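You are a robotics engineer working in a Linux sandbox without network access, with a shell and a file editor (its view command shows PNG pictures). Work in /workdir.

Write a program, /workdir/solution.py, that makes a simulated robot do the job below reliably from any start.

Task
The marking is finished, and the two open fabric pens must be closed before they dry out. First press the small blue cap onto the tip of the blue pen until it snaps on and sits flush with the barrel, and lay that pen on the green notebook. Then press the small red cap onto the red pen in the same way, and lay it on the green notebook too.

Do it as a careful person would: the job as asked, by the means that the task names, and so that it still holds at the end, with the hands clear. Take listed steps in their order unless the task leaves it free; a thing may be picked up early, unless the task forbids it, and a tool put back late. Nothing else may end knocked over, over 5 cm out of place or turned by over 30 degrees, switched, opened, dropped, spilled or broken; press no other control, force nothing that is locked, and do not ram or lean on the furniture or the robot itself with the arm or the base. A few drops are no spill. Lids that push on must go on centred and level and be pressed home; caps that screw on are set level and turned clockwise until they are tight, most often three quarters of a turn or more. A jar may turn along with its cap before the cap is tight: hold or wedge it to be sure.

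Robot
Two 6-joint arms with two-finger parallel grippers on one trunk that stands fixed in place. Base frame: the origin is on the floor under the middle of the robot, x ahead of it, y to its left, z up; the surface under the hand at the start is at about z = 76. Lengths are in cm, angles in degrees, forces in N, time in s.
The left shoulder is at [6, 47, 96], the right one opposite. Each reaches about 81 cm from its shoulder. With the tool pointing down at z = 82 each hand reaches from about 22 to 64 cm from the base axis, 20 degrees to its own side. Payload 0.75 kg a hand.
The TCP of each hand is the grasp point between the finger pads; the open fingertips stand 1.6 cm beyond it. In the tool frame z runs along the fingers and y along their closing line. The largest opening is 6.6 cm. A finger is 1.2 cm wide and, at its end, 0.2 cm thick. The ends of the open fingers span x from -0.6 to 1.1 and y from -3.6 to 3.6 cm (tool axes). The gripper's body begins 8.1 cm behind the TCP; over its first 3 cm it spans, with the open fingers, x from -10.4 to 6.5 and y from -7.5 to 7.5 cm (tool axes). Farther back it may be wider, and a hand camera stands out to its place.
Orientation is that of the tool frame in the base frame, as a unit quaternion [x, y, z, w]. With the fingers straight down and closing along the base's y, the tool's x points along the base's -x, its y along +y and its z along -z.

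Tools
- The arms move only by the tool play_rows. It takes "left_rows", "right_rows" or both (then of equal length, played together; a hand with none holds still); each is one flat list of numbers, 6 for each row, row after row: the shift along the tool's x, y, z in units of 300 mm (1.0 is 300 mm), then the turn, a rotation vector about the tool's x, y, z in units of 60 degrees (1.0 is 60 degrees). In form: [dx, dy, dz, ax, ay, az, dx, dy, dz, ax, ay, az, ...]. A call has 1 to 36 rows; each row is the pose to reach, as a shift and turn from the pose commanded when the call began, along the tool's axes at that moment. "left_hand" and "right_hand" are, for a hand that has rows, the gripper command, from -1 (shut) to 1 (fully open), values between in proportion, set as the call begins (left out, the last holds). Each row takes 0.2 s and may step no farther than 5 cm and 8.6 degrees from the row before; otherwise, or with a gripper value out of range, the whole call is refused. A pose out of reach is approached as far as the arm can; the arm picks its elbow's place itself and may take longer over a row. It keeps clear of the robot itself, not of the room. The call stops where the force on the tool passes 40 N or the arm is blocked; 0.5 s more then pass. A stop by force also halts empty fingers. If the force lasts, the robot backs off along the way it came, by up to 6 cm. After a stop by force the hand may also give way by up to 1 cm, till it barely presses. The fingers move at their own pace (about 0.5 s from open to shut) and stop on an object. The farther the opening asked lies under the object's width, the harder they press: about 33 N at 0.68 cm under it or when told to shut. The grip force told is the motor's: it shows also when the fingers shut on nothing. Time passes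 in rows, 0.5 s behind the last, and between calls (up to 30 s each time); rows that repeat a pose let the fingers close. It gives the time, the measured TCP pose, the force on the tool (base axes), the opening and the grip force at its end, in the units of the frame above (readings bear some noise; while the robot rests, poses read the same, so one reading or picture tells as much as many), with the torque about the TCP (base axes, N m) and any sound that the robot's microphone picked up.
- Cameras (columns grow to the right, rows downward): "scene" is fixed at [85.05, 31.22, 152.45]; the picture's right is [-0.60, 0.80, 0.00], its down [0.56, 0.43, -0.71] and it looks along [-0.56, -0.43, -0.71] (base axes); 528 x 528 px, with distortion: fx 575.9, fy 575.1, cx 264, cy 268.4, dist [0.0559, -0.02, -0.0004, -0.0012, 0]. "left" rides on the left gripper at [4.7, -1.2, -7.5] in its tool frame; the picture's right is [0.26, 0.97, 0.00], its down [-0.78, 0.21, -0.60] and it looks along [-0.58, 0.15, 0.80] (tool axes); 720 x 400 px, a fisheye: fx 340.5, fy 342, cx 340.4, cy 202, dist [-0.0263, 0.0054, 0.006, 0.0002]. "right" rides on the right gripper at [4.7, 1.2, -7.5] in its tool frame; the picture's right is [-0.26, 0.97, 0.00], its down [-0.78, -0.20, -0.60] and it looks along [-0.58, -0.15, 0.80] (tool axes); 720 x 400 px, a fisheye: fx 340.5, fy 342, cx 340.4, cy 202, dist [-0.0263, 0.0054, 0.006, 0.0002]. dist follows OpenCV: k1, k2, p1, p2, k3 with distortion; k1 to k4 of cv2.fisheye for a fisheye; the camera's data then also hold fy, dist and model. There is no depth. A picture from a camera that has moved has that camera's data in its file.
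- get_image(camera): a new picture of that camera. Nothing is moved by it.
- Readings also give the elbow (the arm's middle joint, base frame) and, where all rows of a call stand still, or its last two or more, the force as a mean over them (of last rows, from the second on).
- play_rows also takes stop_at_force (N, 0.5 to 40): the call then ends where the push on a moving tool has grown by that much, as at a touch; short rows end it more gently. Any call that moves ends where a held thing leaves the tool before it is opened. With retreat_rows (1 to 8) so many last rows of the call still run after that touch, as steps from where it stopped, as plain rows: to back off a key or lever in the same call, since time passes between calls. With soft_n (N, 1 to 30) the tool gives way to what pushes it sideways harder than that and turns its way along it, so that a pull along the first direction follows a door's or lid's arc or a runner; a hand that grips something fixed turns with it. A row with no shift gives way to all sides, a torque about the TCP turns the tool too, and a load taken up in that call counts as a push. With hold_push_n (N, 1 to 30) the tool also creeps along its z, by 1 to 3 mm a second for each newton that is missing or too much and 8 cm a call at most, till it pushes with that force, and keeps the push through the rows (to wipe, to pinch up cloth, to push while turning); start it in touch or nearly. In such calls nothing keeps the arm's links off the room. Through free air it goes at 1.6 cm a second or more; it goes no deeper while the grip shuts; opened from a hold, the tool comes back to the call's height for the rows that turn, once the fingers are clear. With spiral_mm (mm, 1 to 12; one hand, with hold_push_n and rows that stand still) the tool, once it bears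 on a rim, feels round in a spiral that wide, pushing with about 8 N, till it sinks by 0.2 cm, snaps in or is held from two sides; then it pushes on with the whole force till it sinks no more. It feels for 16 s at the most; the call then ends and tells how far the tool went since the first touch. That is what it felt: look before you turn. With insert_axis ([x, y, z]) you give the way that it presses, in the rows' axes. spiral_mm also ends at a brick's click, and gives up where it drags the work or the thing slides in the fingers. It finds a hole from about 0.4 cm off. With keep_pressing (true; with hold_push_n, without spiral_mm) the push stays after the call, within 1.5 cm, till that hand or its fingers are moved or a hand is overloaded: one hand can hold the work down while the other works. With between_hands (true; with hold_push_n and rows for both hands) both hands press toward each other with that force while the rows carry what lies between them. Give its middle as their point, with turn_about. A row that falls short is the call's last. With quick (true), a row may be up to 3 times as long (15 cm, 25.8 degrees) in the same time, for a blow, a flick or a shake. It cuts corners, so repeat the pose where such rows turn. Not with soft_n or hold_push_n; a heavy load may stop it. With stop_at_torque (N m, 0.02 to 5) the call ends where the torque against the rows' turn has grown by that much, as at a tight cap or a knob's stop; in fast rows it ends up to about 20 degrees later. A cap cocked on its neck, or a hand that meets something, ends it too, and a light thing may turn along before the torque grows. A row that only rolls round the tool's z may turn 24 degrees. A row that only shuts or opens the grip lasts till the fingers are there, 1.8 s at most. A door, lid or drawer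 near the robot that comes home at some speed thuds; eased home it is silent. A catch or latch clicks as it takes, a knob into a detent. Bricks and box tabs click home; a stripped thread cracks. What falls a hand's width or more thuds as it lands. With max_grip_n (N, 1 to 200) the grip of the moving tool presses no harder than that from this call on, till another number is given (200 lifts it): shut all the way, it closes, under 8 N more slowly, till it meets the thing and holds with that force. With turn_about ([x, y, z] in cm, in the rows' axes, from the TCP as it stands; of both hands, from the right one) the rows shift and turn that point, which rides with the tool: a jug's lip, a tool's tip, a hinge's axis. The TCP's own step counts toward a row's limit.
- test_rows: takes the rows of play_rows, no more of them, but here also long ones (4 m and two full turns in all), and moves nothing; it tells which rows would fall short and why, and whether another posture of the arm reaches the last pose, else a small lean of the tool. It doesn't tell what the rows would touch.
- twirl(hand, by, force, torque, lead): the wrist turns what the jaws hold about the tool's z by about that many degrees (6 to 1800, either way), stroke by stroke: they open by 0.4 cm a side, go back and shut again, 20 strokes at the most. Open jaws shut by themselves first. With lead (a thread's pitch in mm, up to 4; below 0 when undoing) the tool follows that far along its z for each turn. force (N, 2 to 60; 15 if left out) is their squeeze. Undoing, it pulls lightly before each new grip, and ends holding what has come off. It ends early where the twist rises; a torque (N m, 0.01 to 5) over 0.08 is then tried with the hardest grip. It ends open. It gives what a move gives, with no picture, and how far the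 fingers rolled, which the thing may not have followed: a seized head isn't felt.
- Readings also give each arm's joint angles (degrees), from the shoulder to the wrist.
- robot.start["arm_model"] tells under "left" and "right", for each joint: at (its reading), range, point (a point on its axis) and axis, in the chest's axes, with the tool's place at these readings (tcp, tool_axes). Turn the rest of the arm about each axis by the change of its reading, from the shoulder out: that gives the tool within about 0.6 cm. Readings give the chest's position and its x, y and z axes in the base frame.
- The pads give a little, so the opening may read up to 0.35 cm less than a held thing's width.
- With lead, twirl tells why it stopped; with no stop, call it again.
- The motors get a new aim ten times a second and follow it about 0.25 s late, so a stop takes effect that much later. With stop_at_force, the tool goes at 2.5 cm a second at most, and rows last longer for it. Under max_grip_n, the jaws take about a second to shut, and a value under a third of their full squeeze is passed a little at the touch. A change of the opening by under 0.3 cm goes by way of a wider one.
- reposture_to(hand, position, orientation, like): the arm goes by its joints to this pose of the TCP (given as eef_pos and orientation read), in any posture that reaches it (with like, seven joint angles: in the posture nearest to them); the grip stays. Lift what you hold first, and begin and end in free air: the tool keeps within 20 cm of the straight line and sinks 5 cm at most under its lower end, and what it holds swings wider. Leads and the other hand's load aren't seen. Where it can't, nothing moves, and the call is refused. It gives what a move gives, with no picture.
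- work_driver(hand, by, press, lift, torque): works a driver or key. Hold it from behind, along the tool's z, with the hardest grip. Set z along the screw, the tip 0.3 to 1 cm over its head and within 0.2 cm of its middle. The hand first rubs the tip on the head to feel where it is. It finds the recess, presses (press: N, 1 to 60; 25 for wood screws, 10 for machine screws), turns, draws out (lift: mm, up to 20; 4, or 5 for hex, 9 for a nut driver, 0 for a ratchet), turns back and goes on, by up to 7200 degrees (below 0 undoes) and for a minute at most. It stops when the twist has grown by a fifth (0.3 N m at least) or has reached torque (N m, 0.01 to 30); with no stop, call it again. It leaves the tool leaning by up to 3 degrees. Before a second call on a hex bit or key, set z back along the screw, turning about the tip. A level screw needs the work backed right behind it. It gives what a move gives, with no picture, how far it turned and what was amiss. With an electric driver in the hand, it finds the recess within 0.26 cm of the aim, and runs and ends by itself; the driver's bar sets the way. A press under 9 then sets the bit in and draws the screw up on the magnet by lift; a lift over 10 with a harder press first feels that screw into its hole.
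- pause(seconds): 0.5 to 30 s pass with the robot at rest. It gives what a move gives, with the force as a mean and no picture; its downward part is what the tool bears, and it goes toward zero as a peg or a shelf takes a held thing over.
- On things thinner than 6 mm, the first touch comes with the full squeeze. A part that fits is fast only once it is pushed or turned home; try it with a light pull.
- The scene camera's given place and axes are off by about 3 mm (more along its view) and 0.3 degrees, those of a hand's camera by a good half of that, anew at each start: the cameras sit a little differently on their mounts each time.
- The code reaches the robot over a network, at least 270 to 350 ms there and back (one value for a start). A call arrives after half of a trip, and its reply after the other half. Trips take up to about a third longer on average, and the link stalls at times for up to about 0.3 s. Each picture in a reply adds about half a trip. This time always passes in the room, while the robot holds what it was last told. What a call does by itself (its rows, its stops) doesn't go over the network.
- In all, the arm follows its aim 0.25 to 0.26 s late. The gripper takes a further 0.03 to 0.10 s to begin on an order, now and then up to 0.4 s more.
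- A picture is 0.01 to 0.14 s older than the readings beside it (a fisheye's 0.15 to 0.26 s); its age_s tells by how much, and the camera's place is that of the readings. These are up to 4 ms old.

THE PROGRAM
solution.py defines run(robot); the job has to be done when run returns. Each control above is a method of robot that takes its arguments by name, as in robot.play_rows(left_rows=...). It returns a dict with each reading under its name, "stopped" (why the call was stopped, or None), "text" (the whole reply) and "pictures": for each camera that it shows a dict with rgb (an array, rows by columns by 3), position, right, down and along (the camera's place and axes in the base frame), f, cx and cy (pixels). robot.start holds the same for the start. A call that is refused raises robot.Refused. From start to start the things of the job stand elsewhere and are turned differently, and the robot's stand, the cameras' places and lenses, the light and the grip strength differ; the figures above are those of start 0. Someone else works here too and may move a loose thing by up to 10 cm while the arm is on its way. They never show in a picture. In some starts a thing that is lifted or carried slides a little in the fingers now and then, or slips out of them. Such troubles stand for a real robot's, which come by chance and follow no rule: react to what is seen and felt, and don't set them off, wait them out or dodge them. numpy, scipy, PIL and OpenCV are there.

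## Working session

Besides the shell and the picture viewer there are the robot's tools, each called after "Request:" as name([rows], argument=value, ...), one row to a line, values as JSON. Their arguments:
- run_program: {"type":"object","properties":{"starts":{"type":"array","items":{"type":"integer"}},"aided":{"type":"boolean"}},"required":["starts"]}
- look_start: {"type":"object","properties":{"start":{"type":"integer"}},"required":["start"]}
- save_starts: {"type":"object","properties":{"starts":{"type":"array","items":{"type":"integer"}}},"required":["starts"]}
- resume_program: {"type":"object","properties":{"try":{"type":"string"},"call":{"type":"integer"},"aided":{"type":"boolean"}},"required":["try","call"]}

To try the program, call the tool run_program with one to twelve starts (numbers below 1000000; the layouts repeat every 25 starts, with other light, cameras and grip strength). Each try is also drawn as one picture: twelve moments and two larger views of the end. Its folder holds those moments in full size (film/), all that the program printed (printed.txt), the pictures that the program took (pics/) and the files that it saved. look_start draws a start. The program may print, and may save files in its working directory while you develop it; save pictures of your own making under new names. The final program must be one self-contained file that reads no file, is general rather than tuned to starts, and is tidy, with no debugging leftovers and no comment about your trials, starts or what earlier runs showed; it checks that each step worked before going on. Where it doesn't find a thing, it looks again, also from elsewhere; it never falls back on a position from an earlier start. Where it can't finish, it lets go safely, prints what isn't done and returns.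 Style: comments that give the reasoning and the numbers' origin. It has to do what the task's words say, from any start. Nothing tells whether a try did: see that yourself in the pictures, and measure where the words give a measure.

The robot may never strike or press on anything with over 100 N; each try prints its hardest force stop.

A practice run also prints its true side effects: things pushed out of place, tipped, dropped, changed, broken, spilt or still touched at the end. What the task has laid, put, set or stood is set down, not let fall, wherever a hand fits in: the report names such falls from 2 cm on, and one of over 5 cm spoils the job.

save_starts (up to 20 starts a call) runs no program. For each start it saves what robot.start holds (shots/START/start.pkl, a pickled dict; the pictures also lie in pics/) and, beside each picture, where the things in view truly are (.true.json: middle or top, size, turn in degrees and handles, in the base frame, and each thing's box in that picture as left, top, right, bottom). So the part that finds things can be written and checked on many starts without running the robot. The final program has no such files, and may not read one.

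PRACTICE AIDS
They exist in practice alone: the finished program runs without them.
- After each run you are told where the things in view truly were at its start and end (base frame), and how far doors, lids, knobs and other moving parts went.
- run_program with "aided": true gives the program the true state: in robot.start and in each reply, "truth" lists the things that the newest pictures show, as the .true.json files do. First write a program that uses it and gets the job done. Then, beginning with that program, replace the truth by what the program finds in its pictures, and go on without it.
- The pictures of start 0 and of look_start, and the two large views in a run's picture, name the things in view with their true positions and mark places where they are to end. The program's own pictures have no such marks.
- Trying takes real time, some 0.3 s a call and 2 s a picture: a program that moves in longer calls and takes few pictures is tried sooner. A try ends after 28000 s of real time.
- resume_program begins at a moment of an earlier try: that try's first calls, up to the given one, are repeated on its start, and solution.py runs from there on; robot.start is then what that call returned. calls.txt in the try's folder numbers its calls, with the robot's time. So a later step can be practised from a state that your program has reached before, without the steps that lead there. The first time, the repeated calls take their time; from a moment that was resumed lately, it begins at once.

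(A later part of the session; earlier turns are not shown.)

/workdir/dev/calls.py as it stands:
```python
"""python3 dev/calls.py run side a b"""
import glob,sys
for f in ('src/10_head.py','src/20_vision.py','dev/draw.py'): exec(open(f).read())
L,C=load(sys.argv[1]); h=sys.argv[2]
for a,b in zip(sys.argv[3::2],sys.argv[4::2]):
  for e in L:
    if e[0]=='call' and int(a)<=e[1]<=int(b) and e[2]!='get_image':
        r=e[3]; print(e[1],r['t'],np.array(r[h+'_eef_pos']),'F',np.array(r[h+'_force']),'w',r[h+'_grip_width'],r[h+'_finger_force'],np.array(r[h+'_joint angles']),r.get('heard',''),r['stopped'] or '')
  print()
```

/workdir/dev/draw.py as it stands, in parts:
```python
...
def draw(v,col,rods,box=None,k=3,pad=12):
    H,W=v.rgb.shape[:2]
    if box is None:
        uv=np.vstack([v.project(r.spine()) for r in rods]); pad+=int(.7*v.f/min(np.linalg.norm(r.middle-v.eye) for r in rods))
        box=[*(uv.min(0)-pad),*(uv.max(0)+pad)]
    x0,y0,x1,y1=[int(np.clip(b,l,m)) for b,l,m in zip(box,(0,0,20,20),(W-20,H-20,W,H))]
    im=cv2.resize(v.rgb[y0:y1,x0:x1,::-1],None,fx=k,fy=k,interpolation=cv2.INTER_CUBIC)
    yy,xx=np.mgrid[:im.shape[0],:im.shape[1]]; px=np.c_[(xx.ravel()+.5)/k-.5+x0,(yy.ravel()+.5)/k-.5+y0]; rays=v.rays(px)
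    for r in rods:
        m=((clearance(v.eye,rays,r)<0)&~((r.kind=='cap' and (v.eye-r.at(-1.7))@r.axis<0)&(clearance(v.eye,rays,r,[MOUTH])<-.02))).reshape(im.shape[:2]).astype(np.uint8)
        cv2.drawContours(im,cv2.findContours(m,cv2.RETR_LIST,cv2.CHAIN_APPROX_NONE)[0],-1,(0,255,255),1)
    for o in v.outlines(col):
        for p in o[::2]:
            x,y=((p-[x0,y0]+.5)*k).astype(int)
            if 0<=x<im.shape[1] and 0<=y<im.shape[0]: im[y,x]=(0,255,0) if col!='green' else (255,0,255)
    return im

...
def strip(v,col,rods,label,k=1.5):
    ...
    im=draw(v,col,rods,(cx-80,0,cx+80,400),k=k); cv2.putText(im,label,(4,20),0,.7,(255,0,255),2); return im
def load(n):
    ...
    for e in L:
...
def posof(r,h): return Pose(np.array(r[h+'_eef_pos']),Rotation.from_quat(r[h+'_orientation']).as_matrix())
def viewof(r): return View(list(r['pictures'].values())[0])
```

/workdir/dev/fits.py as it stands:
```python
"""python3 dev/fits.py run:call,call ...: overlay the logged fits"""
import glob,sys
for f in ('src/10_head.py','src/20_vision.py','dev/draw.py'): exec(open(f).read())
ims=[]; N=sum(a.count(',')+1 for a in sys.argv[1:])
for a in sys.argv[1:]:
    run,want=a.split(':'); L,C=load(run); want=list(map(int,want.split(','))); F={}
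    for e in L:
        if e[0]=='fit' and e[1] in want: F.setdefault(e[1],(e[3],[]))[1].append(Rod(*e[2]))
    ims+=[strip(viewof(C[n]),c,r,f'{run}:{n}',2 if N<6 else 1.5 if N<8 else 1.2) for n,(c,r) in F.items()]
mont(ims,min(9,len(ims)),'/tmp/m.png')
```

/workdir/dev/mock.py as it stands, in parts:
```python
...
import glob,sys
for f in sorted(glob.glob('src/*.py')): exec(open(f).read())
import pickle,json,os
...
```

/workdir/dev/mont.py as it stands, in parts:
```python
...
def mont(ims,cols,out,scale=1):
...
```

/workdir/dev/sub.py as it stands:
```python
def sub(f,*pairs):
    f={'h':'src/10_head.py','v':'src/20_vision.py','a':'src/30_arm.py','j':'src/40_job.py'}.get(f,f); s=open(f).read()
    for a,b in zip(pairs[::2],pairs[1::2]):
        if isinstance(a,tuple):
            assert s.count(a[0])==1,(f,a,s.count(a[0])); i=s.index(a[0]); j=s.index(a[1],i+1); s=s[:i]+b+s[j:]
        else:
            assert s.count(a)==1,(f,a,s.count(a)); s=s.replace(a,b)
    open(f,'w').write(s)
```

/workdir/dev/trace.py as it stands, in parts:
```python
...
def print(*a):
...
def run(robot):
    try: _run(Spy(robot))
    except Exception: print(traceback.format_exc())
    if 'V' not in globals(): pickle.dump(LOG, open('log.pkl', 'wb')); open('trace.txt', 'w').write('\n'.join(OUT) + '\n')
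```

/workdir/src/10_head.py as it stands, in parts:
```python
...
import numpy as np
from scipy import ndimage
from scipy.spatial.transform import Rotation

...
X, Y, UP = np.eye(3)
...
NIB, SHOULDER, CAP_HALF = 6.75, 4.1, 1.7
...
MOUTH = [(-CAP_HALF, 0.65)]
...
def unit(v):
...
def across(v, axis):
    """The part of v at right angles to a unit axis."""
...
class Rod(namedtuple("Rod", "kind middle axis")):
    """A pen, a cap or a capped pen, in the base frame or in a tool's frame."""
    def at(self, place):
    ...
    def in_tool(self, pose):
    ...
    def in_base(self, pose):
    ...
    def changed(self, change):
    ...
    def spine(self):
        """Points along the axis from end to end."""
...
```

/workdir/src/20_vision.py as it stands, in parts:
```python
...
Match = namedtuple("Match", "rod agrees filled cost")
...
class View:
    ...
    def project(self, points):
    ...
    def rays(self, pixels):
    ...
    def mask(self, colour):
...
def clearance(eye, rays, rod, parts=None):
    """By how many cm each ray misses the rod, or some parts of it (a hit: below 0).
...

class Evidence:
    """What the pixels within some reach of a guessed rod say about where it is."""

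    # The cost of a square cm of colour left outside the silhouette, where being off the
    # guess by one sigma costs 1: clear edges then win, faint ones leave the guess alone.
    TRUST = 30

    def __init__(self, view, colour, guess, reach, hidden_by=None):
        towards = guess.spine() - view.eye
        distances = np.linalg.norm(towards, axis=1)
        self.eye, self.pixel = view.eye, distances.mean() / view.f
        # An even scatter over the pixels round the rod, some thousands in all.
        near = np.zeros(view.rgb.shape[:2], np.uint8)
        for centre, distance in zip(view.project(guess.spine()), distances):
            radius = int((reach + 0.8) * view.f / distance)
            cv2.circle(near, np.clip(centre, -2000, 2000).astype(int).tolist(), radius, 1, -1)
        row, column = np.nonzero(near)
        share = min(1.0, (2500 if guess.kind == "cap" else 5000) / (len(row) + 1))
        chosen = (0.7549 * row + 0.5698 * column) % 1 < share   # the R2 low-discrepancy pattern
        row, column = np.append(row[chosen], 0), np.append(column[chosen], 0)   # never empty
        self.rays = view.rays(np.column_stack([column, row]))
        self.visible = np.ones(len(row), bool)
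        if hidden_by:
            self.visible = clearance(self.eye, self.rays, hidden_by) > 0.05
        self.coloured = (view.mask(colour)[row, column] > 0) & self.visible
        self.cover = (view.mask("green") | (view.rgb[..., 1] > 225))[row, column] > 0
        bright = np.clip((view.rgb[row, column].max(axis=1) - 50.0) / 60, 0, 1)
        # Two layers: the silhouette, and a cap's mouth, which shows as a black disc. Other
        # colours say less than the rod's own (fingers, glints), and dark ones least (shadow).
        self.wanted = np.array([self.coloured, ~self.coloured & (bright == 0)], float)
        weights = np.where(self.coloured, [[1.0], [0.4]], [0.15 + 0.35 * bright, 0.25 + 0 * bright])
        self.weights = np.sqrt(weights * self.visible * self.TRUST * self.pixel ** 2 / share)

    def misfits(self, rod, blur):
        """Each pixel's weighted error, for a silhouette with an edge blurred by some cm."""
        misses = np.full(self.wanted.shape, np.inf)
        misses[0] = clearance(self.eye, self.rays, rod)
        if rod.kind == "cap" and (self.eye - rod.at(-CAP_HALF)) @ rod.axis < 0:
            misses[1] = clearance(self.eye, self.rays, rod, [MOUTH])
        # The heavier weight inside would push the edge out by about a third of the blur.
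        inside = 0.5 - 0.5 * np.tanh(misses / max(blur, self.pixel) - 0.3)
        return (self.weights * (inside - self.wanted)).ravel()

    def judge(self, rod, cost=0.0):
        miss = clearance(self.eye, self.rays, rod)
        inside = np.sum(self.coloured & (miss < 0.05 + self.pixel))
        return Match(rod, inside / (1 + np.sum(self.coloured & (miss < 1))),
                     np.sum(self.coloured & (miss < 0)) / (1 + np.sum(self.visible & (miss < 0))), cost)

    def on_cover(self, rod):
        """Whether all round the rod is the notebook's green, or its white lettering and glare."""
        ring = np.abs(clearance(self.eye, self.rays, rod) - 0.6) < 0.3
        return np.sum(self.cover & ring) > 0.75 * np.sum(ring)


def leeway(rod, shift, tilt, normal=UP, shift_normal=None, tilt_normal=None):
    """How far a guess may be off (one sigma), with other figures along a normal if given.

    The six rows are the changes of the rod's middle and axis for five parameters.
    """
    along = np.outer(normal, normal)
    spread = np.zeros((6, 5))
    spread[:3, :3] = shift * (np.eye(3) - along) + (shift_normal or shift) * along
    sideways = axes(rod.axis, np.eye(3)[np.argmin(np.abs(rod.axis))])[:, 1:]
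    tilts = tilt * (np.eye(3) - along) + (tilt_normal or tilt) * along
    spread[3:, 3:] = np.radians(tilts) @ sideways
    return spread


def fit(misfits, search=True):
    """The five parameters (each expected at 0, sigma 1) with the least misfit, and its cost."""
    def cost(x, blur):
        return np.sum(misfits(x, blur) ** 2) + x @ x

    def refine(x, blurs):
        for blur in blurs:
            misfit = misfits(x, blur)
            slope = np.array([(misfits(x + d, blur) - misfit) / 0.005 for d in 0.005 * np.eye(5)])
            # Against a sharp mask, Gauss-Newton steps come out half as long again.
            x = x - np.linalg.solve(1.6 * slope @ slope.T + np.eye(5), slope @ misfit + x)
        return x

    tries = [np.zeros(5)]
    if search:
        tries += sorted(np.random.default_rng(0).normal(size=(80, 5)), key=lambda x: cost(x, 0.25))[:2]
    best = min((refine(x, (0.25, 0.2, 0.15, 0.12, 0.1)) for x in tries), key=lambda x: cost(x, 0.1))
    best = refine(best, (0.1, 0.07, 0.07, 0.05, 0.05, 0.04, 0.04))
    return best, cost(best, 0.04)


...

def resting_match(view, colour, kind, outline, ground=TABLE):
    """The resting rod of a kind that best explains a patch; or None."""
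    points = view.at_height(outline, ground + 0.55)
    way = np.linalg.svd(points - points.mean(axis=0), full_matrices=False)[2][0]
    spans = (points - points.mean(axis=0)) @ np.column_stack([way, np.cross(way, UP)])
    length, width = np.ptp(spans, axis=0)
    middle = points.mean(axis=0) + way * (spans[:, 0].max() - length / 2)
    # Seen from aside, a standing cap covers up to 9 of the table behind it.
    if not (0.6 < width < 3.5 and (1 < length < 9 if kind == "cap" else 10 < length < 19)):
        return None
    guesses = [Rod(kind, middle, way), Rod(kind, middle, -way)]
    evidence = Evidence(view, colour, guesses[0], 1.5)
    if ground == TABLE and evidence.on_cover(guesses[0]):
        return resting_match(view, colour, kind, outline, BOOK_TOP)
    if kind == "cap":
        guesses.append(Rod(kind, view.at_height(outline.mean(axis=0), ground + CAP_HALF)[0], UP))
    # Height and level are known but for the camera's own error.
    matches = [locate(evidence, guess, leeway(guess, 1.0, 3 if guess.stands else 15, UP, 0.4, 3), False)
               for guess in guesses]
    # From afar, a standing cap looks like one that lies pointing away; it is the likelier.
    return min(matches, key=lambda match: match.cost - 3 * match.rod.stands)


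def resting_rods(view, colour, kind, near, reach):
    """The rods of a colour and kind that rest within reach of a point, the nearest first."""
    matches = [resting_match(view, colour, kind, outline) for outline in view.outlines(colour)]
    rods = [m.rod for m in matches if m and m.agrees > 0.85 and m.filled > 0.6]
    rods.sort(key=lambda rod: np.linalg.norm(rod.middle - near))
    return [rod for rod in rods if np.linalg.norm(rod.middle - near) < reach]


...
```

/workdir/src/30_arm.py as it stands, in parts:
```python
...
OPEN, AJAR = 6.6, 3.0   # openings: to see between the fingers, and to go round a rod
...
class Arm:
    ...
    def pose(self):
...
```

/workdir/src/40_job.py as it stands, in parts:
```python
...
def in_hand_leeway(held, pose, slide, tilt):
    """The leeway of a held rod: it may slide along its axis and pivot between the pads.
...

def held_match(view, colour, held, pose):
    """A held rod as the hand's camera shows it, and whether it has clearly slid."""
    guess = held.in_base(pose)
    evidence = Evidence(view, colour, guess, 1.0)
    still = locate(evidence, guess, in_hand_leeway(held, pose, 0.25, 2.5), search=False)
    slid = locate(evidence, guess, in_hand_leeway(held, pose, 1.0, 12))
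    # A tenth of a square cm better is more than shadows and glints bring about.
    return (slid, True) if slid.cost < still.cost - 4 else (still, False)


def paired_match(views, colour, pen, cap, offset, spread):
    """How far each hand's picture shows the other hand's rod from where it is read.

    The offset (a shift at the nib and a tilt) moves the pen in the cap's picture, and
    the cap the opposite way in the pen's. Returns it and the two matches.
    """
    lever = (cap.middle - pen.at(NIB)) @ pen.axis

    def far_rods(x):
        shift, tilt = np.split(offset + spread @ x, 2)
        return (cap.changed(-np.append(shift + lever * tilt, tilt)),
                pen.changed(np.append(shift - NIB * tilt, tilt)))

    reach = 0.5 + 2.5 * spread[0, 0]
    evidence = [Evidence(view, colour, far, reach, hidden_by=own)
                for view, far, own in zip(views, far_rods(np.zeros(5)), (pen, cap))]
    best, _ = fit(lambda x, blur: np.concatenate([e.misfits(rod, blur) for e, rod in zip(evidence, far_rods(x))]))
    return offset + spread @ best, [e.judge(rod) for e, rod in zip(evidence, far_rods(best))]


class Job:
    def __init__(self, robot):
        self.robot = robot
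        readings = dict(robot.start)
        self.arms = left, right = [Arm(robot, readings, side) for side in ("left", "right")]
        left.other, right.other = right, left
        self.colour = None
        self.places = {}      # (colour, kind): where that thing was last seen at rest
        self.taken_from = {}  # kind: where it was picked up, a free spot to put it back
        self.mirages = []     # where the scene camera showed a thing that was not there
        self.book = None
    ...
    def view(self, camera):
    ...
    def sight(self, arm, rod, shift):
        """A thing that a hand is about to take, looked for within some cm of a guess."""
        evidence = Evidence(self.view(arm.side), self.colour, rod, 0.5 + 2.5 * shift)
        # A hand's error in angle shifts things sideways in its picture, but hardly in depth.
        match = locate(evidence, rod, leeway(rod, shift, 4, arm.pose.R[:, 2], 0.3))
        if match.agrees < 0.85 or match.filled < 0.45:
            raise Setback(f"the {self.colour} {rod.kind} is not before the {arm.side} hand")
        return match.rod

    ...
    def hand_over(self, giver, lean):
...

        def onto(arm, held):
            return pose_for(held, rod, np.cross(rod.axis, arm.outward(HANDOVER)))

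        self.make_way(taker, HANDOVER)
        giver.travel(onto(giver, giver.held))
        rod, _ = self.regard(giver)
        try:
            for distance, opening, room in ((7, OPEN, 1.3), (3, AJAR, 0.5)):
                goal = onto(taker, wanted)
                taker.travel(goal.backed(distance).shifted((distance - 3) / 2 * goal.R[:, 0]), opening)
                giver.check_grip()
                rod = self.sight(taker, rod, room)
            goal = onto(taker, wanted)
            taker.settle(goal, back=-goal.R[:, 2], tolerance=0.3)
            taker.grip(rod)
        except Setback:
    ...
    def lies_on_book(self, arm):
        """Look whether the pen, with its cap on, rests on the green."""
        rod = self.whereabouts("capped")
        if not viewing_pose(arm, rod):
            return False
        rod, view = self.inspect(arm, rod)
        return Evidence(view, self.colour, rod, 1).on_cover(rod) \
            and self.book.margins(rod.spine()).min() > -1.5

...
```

```bash
cd /workdir
cat > /tmp/p.py <<'EOF'
exec(open('dev/sub.py').read())
sub('v',('class Evidence:','def leeway'),
'''class Evidence:
    """What the pixels within some reach of one or two guessed rods say about them."""

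    # The cost of a square cm of colour left outside the silhouette, where being off the
    # guess by one sigma costs 1: clear edges then win, faint ones leave the guess alone.
    TRUST = 30

    def __init__(self, view, colour, guesses, reach):
        spines = np.vstack([rod.spine() for rod in guesses])
        pixel_size = np.zeros(view.rgb.shape[:2], np.float32)   # in cm, where a rod may be
        for centre, size in zip(view.project(spines), norm(spines - view.eye, axis=1) / view.f):
            centre = np.clip(centre, -2000, 2000).astype(int).tolist()
            cv2.circle(pixel_size, centre, int((reach + 0.8) / size), float(size), -1)
        pixel_size[0, 0] = size   # never none
        # An even scatter (the R2 pattern) of 6000 pixels stands for them all.
        row, column = np.nonzero(pixel_size)
        share = min(1.0, 6000 / len(row))
        chosen = (0.7549 * row + 0.5698 * column) % 1 < share
        pixels = row[chosen], column[chosen]
        self.eye, self.rays = view.eye, view.rays(np.column_stack(pixels[::-1]))
        self.pixel = pixel_size[pixels]
        self.coloured = view.mask(colour)[pixels] > 0
        self.cover = (view.mask("green")[pixels] > 0) | (view.rgb[pixels][:, 1] > 225)
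        bright = np.clip((view.rgb[pixels].max(axis=1) - 50.0) / 60, 0, 1)
        # Two layers: the silhouette, and a cap's mouth, which shows as a black disc. Other
        # colours say less than the rod's own (fingers, glints), and dark ones least (shadow).
        self.wanted = np.array([self.coloured, ~self.coloured & (bright == 0)], float)
        weights = [np.where(self.coloured, 1.0, 0.15 + 0.35 * bright), np.where(self.coloured, 0.4, 0.25)]
        self.weights = self.pixel * np.sqrt(np.array(weights) * self.TRUST / share)
        self.known = {}

    def misses(self, rod):
        """Each ray's clearance from a rod and from its mouth; a fit asks for many twice."""
        key = rod.kind, *rod.middle, *rod.axis
        if key not in self.known:
            self.known[key] = misses = np.full(self.wanted.shape, np.inf)
            misses[0] = clearance(self.eye, self.rays, rod)
            if rod.kind == "cap" and (self.eye - rod.at(-CAP_HALF)) @ rod.axis < 0:
                misses[1] = clearance(self.eye, self.rays, rod, [MOUTH])
        return self.known[key]

    def misfits(self, rods, blur):
        """Each pixel's weighted error, for silhouettes with an edge blurred by some cm."""
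        misses = np.min([self.misses(rod) for rod in rods], axis=0)
        # The heavier weight inside would push the edge out by about a third of the blur.
        inside = 0.5 - 0.5 * np.tanh(misses / np.maximum(blur, self.pixel) - 0.3)
        return (self.weights * (inside - self.wanted)).ravel()

    def judge(self, rod, cost=0.0, hidden_by=None):
        miss = self.misses(rod)[0]
        if hidden_by:
            miss = np.where(self.misses(hidden_by)[0] < 0.05, np.inf, miss)
        near, on, inside = (np.sum(self.coloured & (miss < by)) for by in (1, 0.05 + self.pixel, 0))
        return Match(rod, on / (1 + near), inside / (1 + np.sum(miss < 0)), cost)

    def on_cover(self, rod):
        """Whether all round the rod is the notebook's green, or its white lettering and glare."""
        ring = np.abs(self.misses(rod)[0] - 0.6) < 0.3
        return np.sum(self.cover & ring) > 0.75 * np.sum(ring)


''',
('def fit(misfits','def resting_match'),
'''def fit(misfits, count, probes):
    """The parameters (each expected at 0, sigma 1) with the least misfit, and its cost.

    The first five are also started from the best two of so many random probes.
    """
    def cost(x, blur):
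        return np.sum(misfits(x, blur) ** 2) + x @ x

    def refine(x, blurs):
        for blur in blurs:
            misfit = misfits(x, blur)
            slope = np.array([misfits(x + d, blur) - misfit for d in 0.005 * np.eye(count)]) / 0.005
            # Against a sharp mask, Gauss-Newton steps come out half as long again.
            x = x - np.linalg.solve(1.6 * slope @ slope.T + np.eye(count), slope @ misfit + x)
        return x

    scatter = np.random.default_rng(0).normal(size=(probes, count)) * (np.arange(count) < 5)
    tries = [np.zeros(count)] + sorted(scatter, key=lambda x: cost(x, 0.3))[:2]
    best = min((refine(x, (0.3, 0.2, 0.15, 0.12, 0.1)) for x in tries), key=lambda x: cost(x, 0.1))
    best = refine(best, (0.1, 0.07, 0.07, 0.05, 0.05, 0.04, 0.04))
    return best, cost(best, 0.04)


def locate(evidence, guess, spread, probes=0):
    """Find a rod within the leeway of a guess."""
    best, cost = fit(lambda x, blur: evidence.misfits([guess.changed(spread @ x)], blur), 5, probes)
    return evidence.judge(guess.changed(spread @ best), cost)


''',
'Evidence(view, colour, guesses[0], 1.5)','Evidence(view, colour, guesses[:1], 1.5)',
'UP, 0.4, 3), False)','UP, 0.4, 3))')
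sub('h','from scipy import ndimage','from numpy.linalg import norm\nfrom scipy import ndimage')
sub('j',('def held_match','class Job:'),
'''def held_match(view, colour, held, pose):
    """A held rod as the hand's camera shows it, and whether it has clearly slid."""
    guess = held.in_base(pose)
    evidence = Evidence(view, colour, [guess], 1.0)
    still = locate(evidence, guess, in_hand_leeway(held, pose, 0.25, 2.5))
    slid = locate(evidence, guess, in_hand_leeway(held, pose, 1.0, 12), probes=80)
    # Shadows and glints alone make the freer fit better by up to 1 on a cap, 3 on a pen.
    clearly = slid.cost < still.cost - (2 if held.kind == "cap" else 4)
    return (slid if clearly else still), clearly


def paired_match(views, colour, holds, offset, doubt):
    """Fit pen and cap together to the pictures of the two hands that hold them.

    The offset between the arms' readings (a shift at the nib and a tilt, known to some cm
    of doubt) moves the pen in the cap's picture, and the cap the other way in the pen's.
    Returns the better offset, the cap, and the matches of the far cap and the far pen.
    """
    guesses = [held.in_base(pose) for held, pose in holds]
    spread = block_diag(leeway(guesses[0], doubt, 4 + doubt, UP, 0.6),
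                        *(in_hand_leeway(*hold, 0.3, 5) for hold in holds))

    def placed(x):
        between, *slides = np.split(spread @ x, 3)
        pen, cap = (guess.changed(slide) for guess, slide in zip(guesses, slides))
        shift, tilt = np.split(offset + between, 2)
        lever = (cap.middle - pen.at(NIB)) @ pen.axis
        return ((pen, cap.changed(-np.append(shift + lever * tilt, tilt))),
                (cap, pen.changed(np.append(shift - NIB * tilt, tilt))))

    def misfits(x, blur):
        return np.concatenate([e.misfits(rods, blur) for e, rods in zip(evidence, placed(x))])

    evidence = [Evidence(view, colour, rods, 0.3 + 2 * doubt) for view, rods in zip(views, placed(np.zeros(15)))]
    best, _ = fit(misfits, 15, int(150 * doubt))
    matches = [e.judge(far, hidden_by=own) for e, (own, far) in zip(evidence, placed(best))]
    return offset + (spread @ best)[:6], placed(best)[1][0], *matches


''',
'Evidence(self.view(arm.side), self.colour, rod, 0.5','Evidence(self.view(arm.side), self.colour, [rod], 0.5',
'arm.pose.R[:, 2], 0.3))','arm.pose.R[:, 2], 0.3), probes=80)',
'(7, OPEN, 1.3)','(7, OPEN, 1.8)',
'Evidence(view, self.colour, rod, 1)','Evidence(view, self.colour, [rod], 1)')
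import glob
for f in glob.glob('src/*.py'):
    s=open(f).read(); open(f,'w').write(s.replace('np.linalg.norm(','norm('))
EOF
python3 /tmp/p.py; cat > dev/t_pair.py <<'EOF'
"""python3 dev/t_pair.py run_start[:calls to draw] ...: redo the mating fits of logged runs"""
import glob,re,sys
for f in sorted(glob.glob('src/*.py'))+['dev/draw.py']: exec(open(f).read())
ims=[]
def rod(s):
    k,a,b=re.match(r'([a-z]+)\[([^]]*)\]\[([^]]*)\]',s).groups(); return Rod(k,np.array(a.split(),float),unit(np.array(b.split(),float)))
for a in sys.argv[1:]:
    run,_,want=a.partition(':'); want=[int(w) for w in want.split(',') if w]; L,C=load(run); n,s=run.split('_'); d=f'runs/{int(n):03d}_start{s}/'
    H={}; off=None; prev=-9; cnt=0
    for l in open(glob.glob(d+'trace.txt')[0] if glob.glob(d+'trace.txt') else d+'printed.txt'):
        if ' grip ' in l and ' held ' in l: r=rod(l.split(' held ')[1]); H[r.kind]=r,l.split()[3]; cnt=0
        if 'resting_rods' in l: col=l.split()[4]
        if 'paired_match' not in l: continue
        n=int(l.split()[0]); cnt+=1
        if cnt>5 or want and n>max(want): continue
        if n-prev>7: off=np.zeros(6)
        prev=n; t=time.time(); vs=[viewof(C[n-1]),viewof(C[n])]; holds=[(H[k][0],posof(C[n],H[k][1])) for k in('pen','cap')]
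        off,cap,fc,fp=paired_match(vs,col,holds,off,.4 if off.any() else 1.4)
        way=cap.at(-CAP_HALF)-fp.rod.at(NIB); T=sorted([np.array(o['centre']) for o in C[n]['truth'] if 'pen' in o['name'] and o['centre'][2]>80],key=lambda p:p[2]); ct=cap.in_tool(holds[1][1])
        print(run,n,f'{time.time()-t:.1f}s',off[:5],f'{fc.agrees:.2f} {fc.filled:.2f} {fp.agrees:.2f} {fp.filled:.2f}',across(way,fp.rod.axis)[:2],f'gap {way@fp.rod.axis:.2f}/{norm(T[-1]-T[0])-8.45:.2f}',np.degrees(cap.axis-fp.rod.axis)[:2].round(1),f'piv {np.degrees(ct.axis[0]-holds[1][0].axis[0]):.0f}','WAS',re.sub(' +',' ',l.split('OFF')[1].strip()))
        if n in want: ims+=[strip(vs[0],col,[fc.rod],f'{run}:{n-1}',1.2),strip(vs[1],col,[cap,fp.rod],str(n),1.2)]
if ims: mont(ims,min(10,len(ims)),'/tmp/m.png')
EOF
sed -i 's/^from scipy.spatial/from scipy.linalg import block_diag\nfrom scipy.spatial/' src/10_head.py
export OMP_NUM_THREADS=1; (python3 dev/t_pair.py 9_0 9_1 10_6 10_7 > /tmp/a.txt 2>&1 &); python3 dev/t_pair.py 10_2:32 10_5:41 10_3:32,39 10_4:38; sleep 45; cat /tmp/a.txt
```

```text
10_2 32 1.5s [ 1.82  1.   -0.48  0.03  0.05] 0.00 0.00 0.98 0.68 [-1.57 -1.14] gap 2.49/2.14 [ 1.1 -4.9] piv -0 WAS [-0.19 0.13 -0.02] gap 2.73 ang [6.91 1.12 0.16]
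10_5 41 1.4s [ 2.25  1.76 -0.19 -0.01  0.  ] 0.00 0.00 0.96 0.71 [-1.94 -2.22] gap 3.39/4.12 [-0.1 -4.9] piv 2 WAS [-0.88 -1.15 -0.1 ] gap 3.77 ang [ 4.17 -0.29 0.23]
10_3 32 1.4s [ 0.67  0.75 -0.01  0.06  0.02] 0.98 0.41 0.99 0.80 [-0.62 -0.17] gap 2.10/1.66 [-1.9  2.7] piv -2 WAS [-0.67 -0.62 0.02] gap 2.48 ang [11.67 16.44 -4.02]
10_3 35 1.1s [ 0.85  0.61  0.15  0.01 -0.04] 0.99 0.53 0.99 0.83 [0.07 0.75] gap 0.67/0.18 [-12.4 -13.1] piv -0 WAS [-0.27 0.17 0.01] gap 0.51 ang [2.34 3.06 0.01]
10_3 39 1.1s [ 0.96  0.67  0.11 -0.02 -0.07] 0.99 0.56 0.98 0.82 [0.37 0.52] gap 1.02/0.46 [-12.8 -14.9] piv 0 WAS [-0. -0.02 -0. ] gap 0.49 ang [0.81 0.58 0.05]
10_4 34 1.4s [ 0.35  0.66 -0.3  -0.2   0.05] 0.95 0.48 0.82 0.89 [ 0.56 -0.78] gap 2.24/1.27 [12.1 -5.1] piv 1 WAS [ 0.45 -0.74 0.22] gap 2.20 ang [11.51 -9.41 1.84]
10_4 38 1.1s [ 0.44  0.89  0.23 -0.3   0.13] 0.98 0.49 0.89 0.81 [ 0.17 -0.13] gap 0.85/-0.22 [ 3.9 -0.1] piv 3 WAS [ 0.23 -0.45 0.19] gap -1.19 ang [ 6.09 -3.88 2.42]
9_0 30 1.5s [ 0.35  0.38 -0.63 -0.04  0.  ] 0.98 0.41 0.98 0.78 [-0.22 -0.47] gap 2.43/2.05 [5.5 0.9] piv -2 WAS [-0.16 -0.42 -0. ] gap 2.41 ang [4.83 0.12 0.1 ]
9_0 34 1.1s [ 0.1   0.55 -0.81 -0.07  0.04] 0.98 0.48 1.00 0.78 [0.12 0.11] gap 1.02/0.46 [1.5 1.8] piv -3 WAS [0.16 0.15 0.01] gap 0.85 ang [ 0. -0.06 0. ]
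9_0 37 1.1s [ 0.03  0.66 -0.81 -0.08  0.05] 0.97 0.47 1.00 0.78 [-0.03 -0.13] gap 0.98/0.35 [2.4 2.3] piv -4 WAS [-0.06 -0.11 -0. ] gap 0.69 ang [ 0.12 -0.11 0.01]
9_0 117 1.6s [ 0.25  0.28 -0.64 -0.07  0.02] 0.98 0.49 0.98 0.83 [-0.23  0.2 ] gap 2.40/1.85 [5.1 2.7] piv -2 WAS [-0.12 0.32 -0. ] gap 2.01 ang [3.52 1.46 0.08]
9_0 122 1.2s [ 0.12  0.37 -0.62 -0.07  0.04] 0.99 0.53 1.00 0.83 [-0.01 -0.03] gap 1.28/0.75 [2.6 2.1] piv -4 WAS [-0.05 0.02 -0. ] gap 1.02 ang [ 0.45 -0.13 0.02]
9_1 32 1.5s [-0.53  0.1  -0.82 -0.06  0.03] 0.97 0.35 0.94 0.82 [0.7  0.39] gap 3.08/2.38 [3.1 1.7] piv -1 WAS [0.67 0.51 0.03] gap 2.48 ang [0.94 1.04 0.04]
9_1 36 1.1s [-0.68  0.23 -0.91 -0.06  0.05] 0.96 0.35 1.00 0.81 [ 0.01 -0.08] gap 1.31/0.86 [1.6 1.6] piv -1 WAS [ 0. -0.05 -0. ] gap 1.04 ang [0.95 0.99 0.04]
9_1 113 1.5s [-0.53  0.01 -0.76 -0.05  0.02] 0.98 0.47 0.93 0.80 [0.65 0.43] gap 2.52/2.27 [ 2.4 -0.2] piv 1 WAS [0.58 0.43 0.02] gap 2.32 ang [ 1.07 -0.25 0.01]
9_1 118 1.2s [-0.68  0.1  -0.97 -0.05  0.05] 0.98 0.52 1.00 0.79 [0.08 0.01] gap 1.32/0.75 [2.4 1.5] piv -2 WAS [ 0.06 -0. 0. ] gap 1.01 ang [1.32 0.43 0.03]
10_6 41 1.5s [-1.05 -0.4  -0.28 -0.12  0.08] 0.97 0.39 0.88 0.88 [1.36 0.86] gap 2.01/1.58 [ 6.4 -0.7] piv -1 WAS [ 1.17 0.86 -0. ] gap 1.86 ang [ 2.73 -2.16 0.12]
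10_6 45 1.2s [-1.12 -0.15 -0.39 -0.11  0.13] 0.98 0.43 0.89 0.71 [ 0.04 -0.22] gap 1.16/0.45 [3.5 1.5] piv -2 WAS [-0.02 -0.05 0. ] gap 0.61 ang [ 0.74 1.68 -0.09]
10_6 141 1.6s [-0.77 -1.02  0.51 -0.11  0.08] 0.93 0.56 0.82 0.88 [1.04 1.37] gap 2.68/2.13 [ 3.5 -5.6] piv 1 WAS [ 0.93 1.34 -0.02] gap 2.29 ang [ 3.86 -4.91 0.34]
10_6 147 1.2s [-0.97 -0.91  0.67 -0.09  0.11] 0.99 0.56 0.97 0.84 [ 0.14 -0.02] gap 1.36/0.76 [0.8 1.6] piv -3 WAS [ 0.18 -0.04 0.02] gap 0.89 ang [-0.09 0.14 -0.02]
10_6 152 1.2s [-1.02 -0.9   0.61 -0.09  0.12] 0.99 0.52 0.97 0.83 [ 0.09 -0.01] gap 1.45/0.76 [1.3 1.6] piv -3 WAS [0.13 0.01 0.01] gap 0.82 ang [ 0.27 0.41 -0.02]
10_7 40 1.5s [-1.36 -0.9  -0.9  -0.14 -0.02] 0.97 0.46 0.95 0.94 [1.92 1.17] gap 2.70/2.36 [7.7 0.6] piv 2 WAS [1.7 1.28 0.22] gap 2.51 ang [5.89 2.55 0.32]
10_7 44 1.1s [-1.54 -0.84 -1.05 -0.11 -0.01] 0.98 0.53 1.00 0.78 [0.03 0.11] gap 0.94/0.46 [1.2 2.4] piv -2 WAS [-0.07 0.07 -0. ] gap 0.75 ang [0.18 1.38 0.07]
10_7 131 1.5s [-1.39 -0.87 -0.79 -0.12 -0.02] 0.94 0.51 0.93 0.97 [1.7 1.3] gap 2.33/2.25 [7.1 2.9] piv 1 WAS [1.44 1.53 0.25] gap 2.20 ang [4.88 4.83 0.38]
10_7 135 1.2s [-1.43 -0.88 -0.94 -0.1  -0.02] 0.99 0.57 1.00 0.82 [0.04 0.11] gap 1.09/0.67 [1. 1.] piv -1 WAS [-0.03 0.1 0.01] gap 0.97 ang [0.56 0.57 0.08]
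```

View /tmp/m.png

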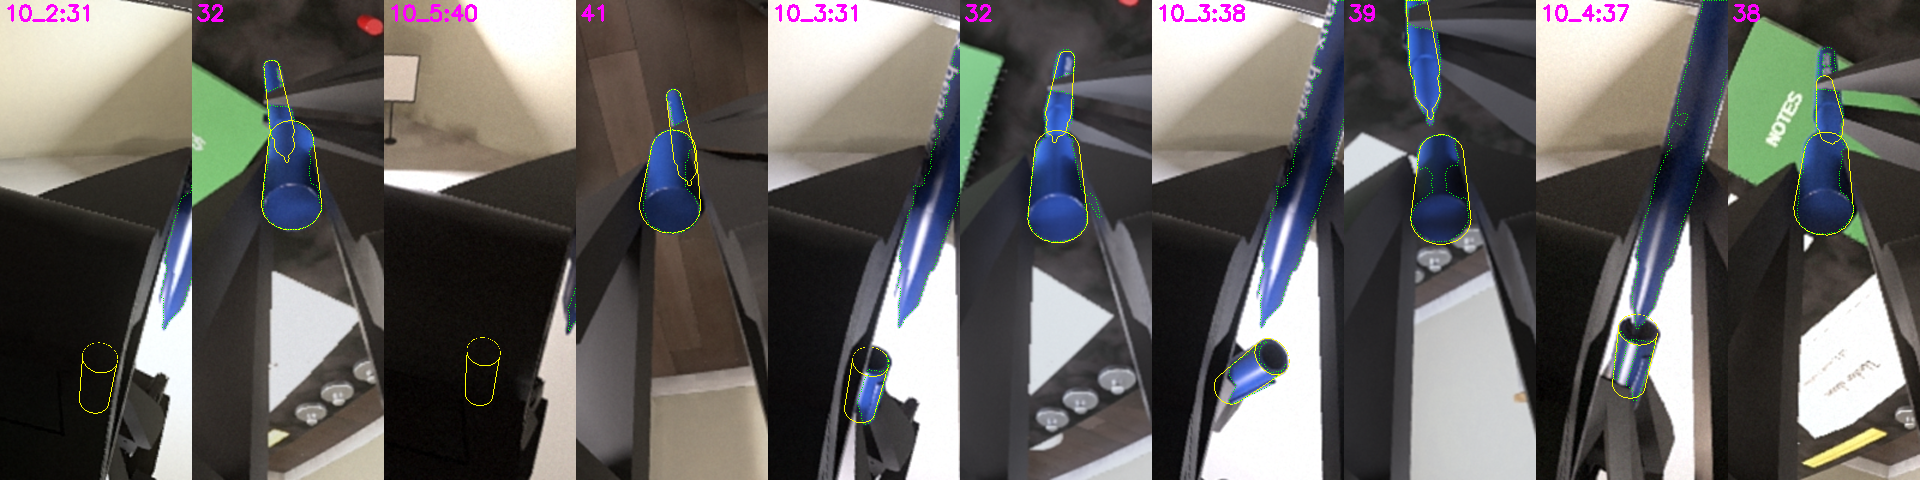

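```bash
cd /workdir && cat > /tmp/g.py <<'EOF'
import glob,sys
for f in sorted(glob.glob('src/*.py'))+['dev/draw.py']: exec(open(f).read().replace('    matches = [e.judge(far','    globals().update(PL=placed(best),BEST=best)\n    matches = [e.judge(far'))
ims=[]
for run,n,col,hp,hc in (('9_0',122,'red',([2.08,0,1.02],[-1,0,.03]),([.04,0,1.5],[.03,0,-1])),('10_3',39,'blue',([2.12,0,.68],[-1,0,0]),([.17,0,1.45],[.01,0,-1]))):
    L,C=load(run); vs=[viewof(C[n-1]),viewof(C[n])]; holds=[(Rod(k,np.array(h[0]),unit(h[1])),posof(C[n],s)) for k,h,s in(('pen',hp,'left'),('cap',hc,'right'))]
    off=np.zeros(6)
    for d in (1.4,.4,.4,.4):
        off,cap,fc,fp=paired_match(vs,col,holds,off,d); print(off,BEST,(cap.at(-CAP_HALF)-fp.rod.at(NIB))@fp.rod.axis)
    for v,rods in zip(vs,PL):
        c=v.project([r for r in rods if r.kind=='pen'][0].at(NIB))[0].astype(int); ims.append(draw(v,col,rods,(c[0]-45,c[1]-95,c[0]+45,c[1]+95),k=5))
mont(ims,4,'/tmp/m.png')
EOF
python3 /tmp/g.py
```

```text
[ 0.06  0.37 -0.63 -0.08  0.03  0.  ] [ 0.05  0.26 -1.05 -0.82  0.37  0.78  0.69  0.04  0.45  0.47 -0.34 -0.4   0.07  0.27 -0.26] 1.1868333259750046
[ 0.09  0.39 -0.66 -0.08  0.04  0.  ] [ 0.06  0.06 -0.05 -0.02  0.06  0.77  0.65  0.02  0.49  0.43 -0.1   0.1  -0.26  0.71 -0.18] 1.2939713898918126
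[ 0.09  0.4  -0.68 -0.08  0.04  0.  ] [ 0.    0.01 -0.02 -0.    0.01  0.78  0.65  0.02  0.5   0.44 -0.11  0.12 -0.27  0.71 -0.18] 1.298987250298744
[ 0.09  0.4  -0.68 -0.08  0.04  0.  ] [-0.    0.   -0.01 -0.    0.    0.79  0.65  0.02  0.51  0.44 -0.12  0.12 -0.28  0.71 -0.18] 1.3004633836573793
[ 0.95  0.76 -0.08 -0.03 -0.06 -0.  ] [ 0.68  0.54 -0.13 -0.67  0.35  0.16  1.09 -1.48  0.15  0.27 -0.17  0.04 -0.15 -0.04 -0.19] 1.1910936066408555
[ 0.99  0.74 -0.   -0.04 -0.08 -0.  ] [ 0.1  -0.04  0.12 -0.17  0.08  0.27  1.09 -1.47  0.12  0.23 -0.09 -0.05 -0.18 -0.1  -0.1 ] 1.1061874944877743
[ 1.    0.73  0.01 -0.04 -0.08 -0.  ] [ 0.02 -0.02  0.03 -0.02  0.01  0.24  1.07 -1.48  0.11  0.23 -0.08 -0.08 -0.18 -0.11 -0.1 ] 1.1002559265237624
[ 1.    0.73  0.02 -0.04 -0.08 -0.  ] [ 0.01 -0.01  0.02 -0.02  0.    0.23  1.08 -1.48  0.1   0.22 -0.08 -0.09 -0.19 -0.12 -0.11] 1.0934133704678104
```

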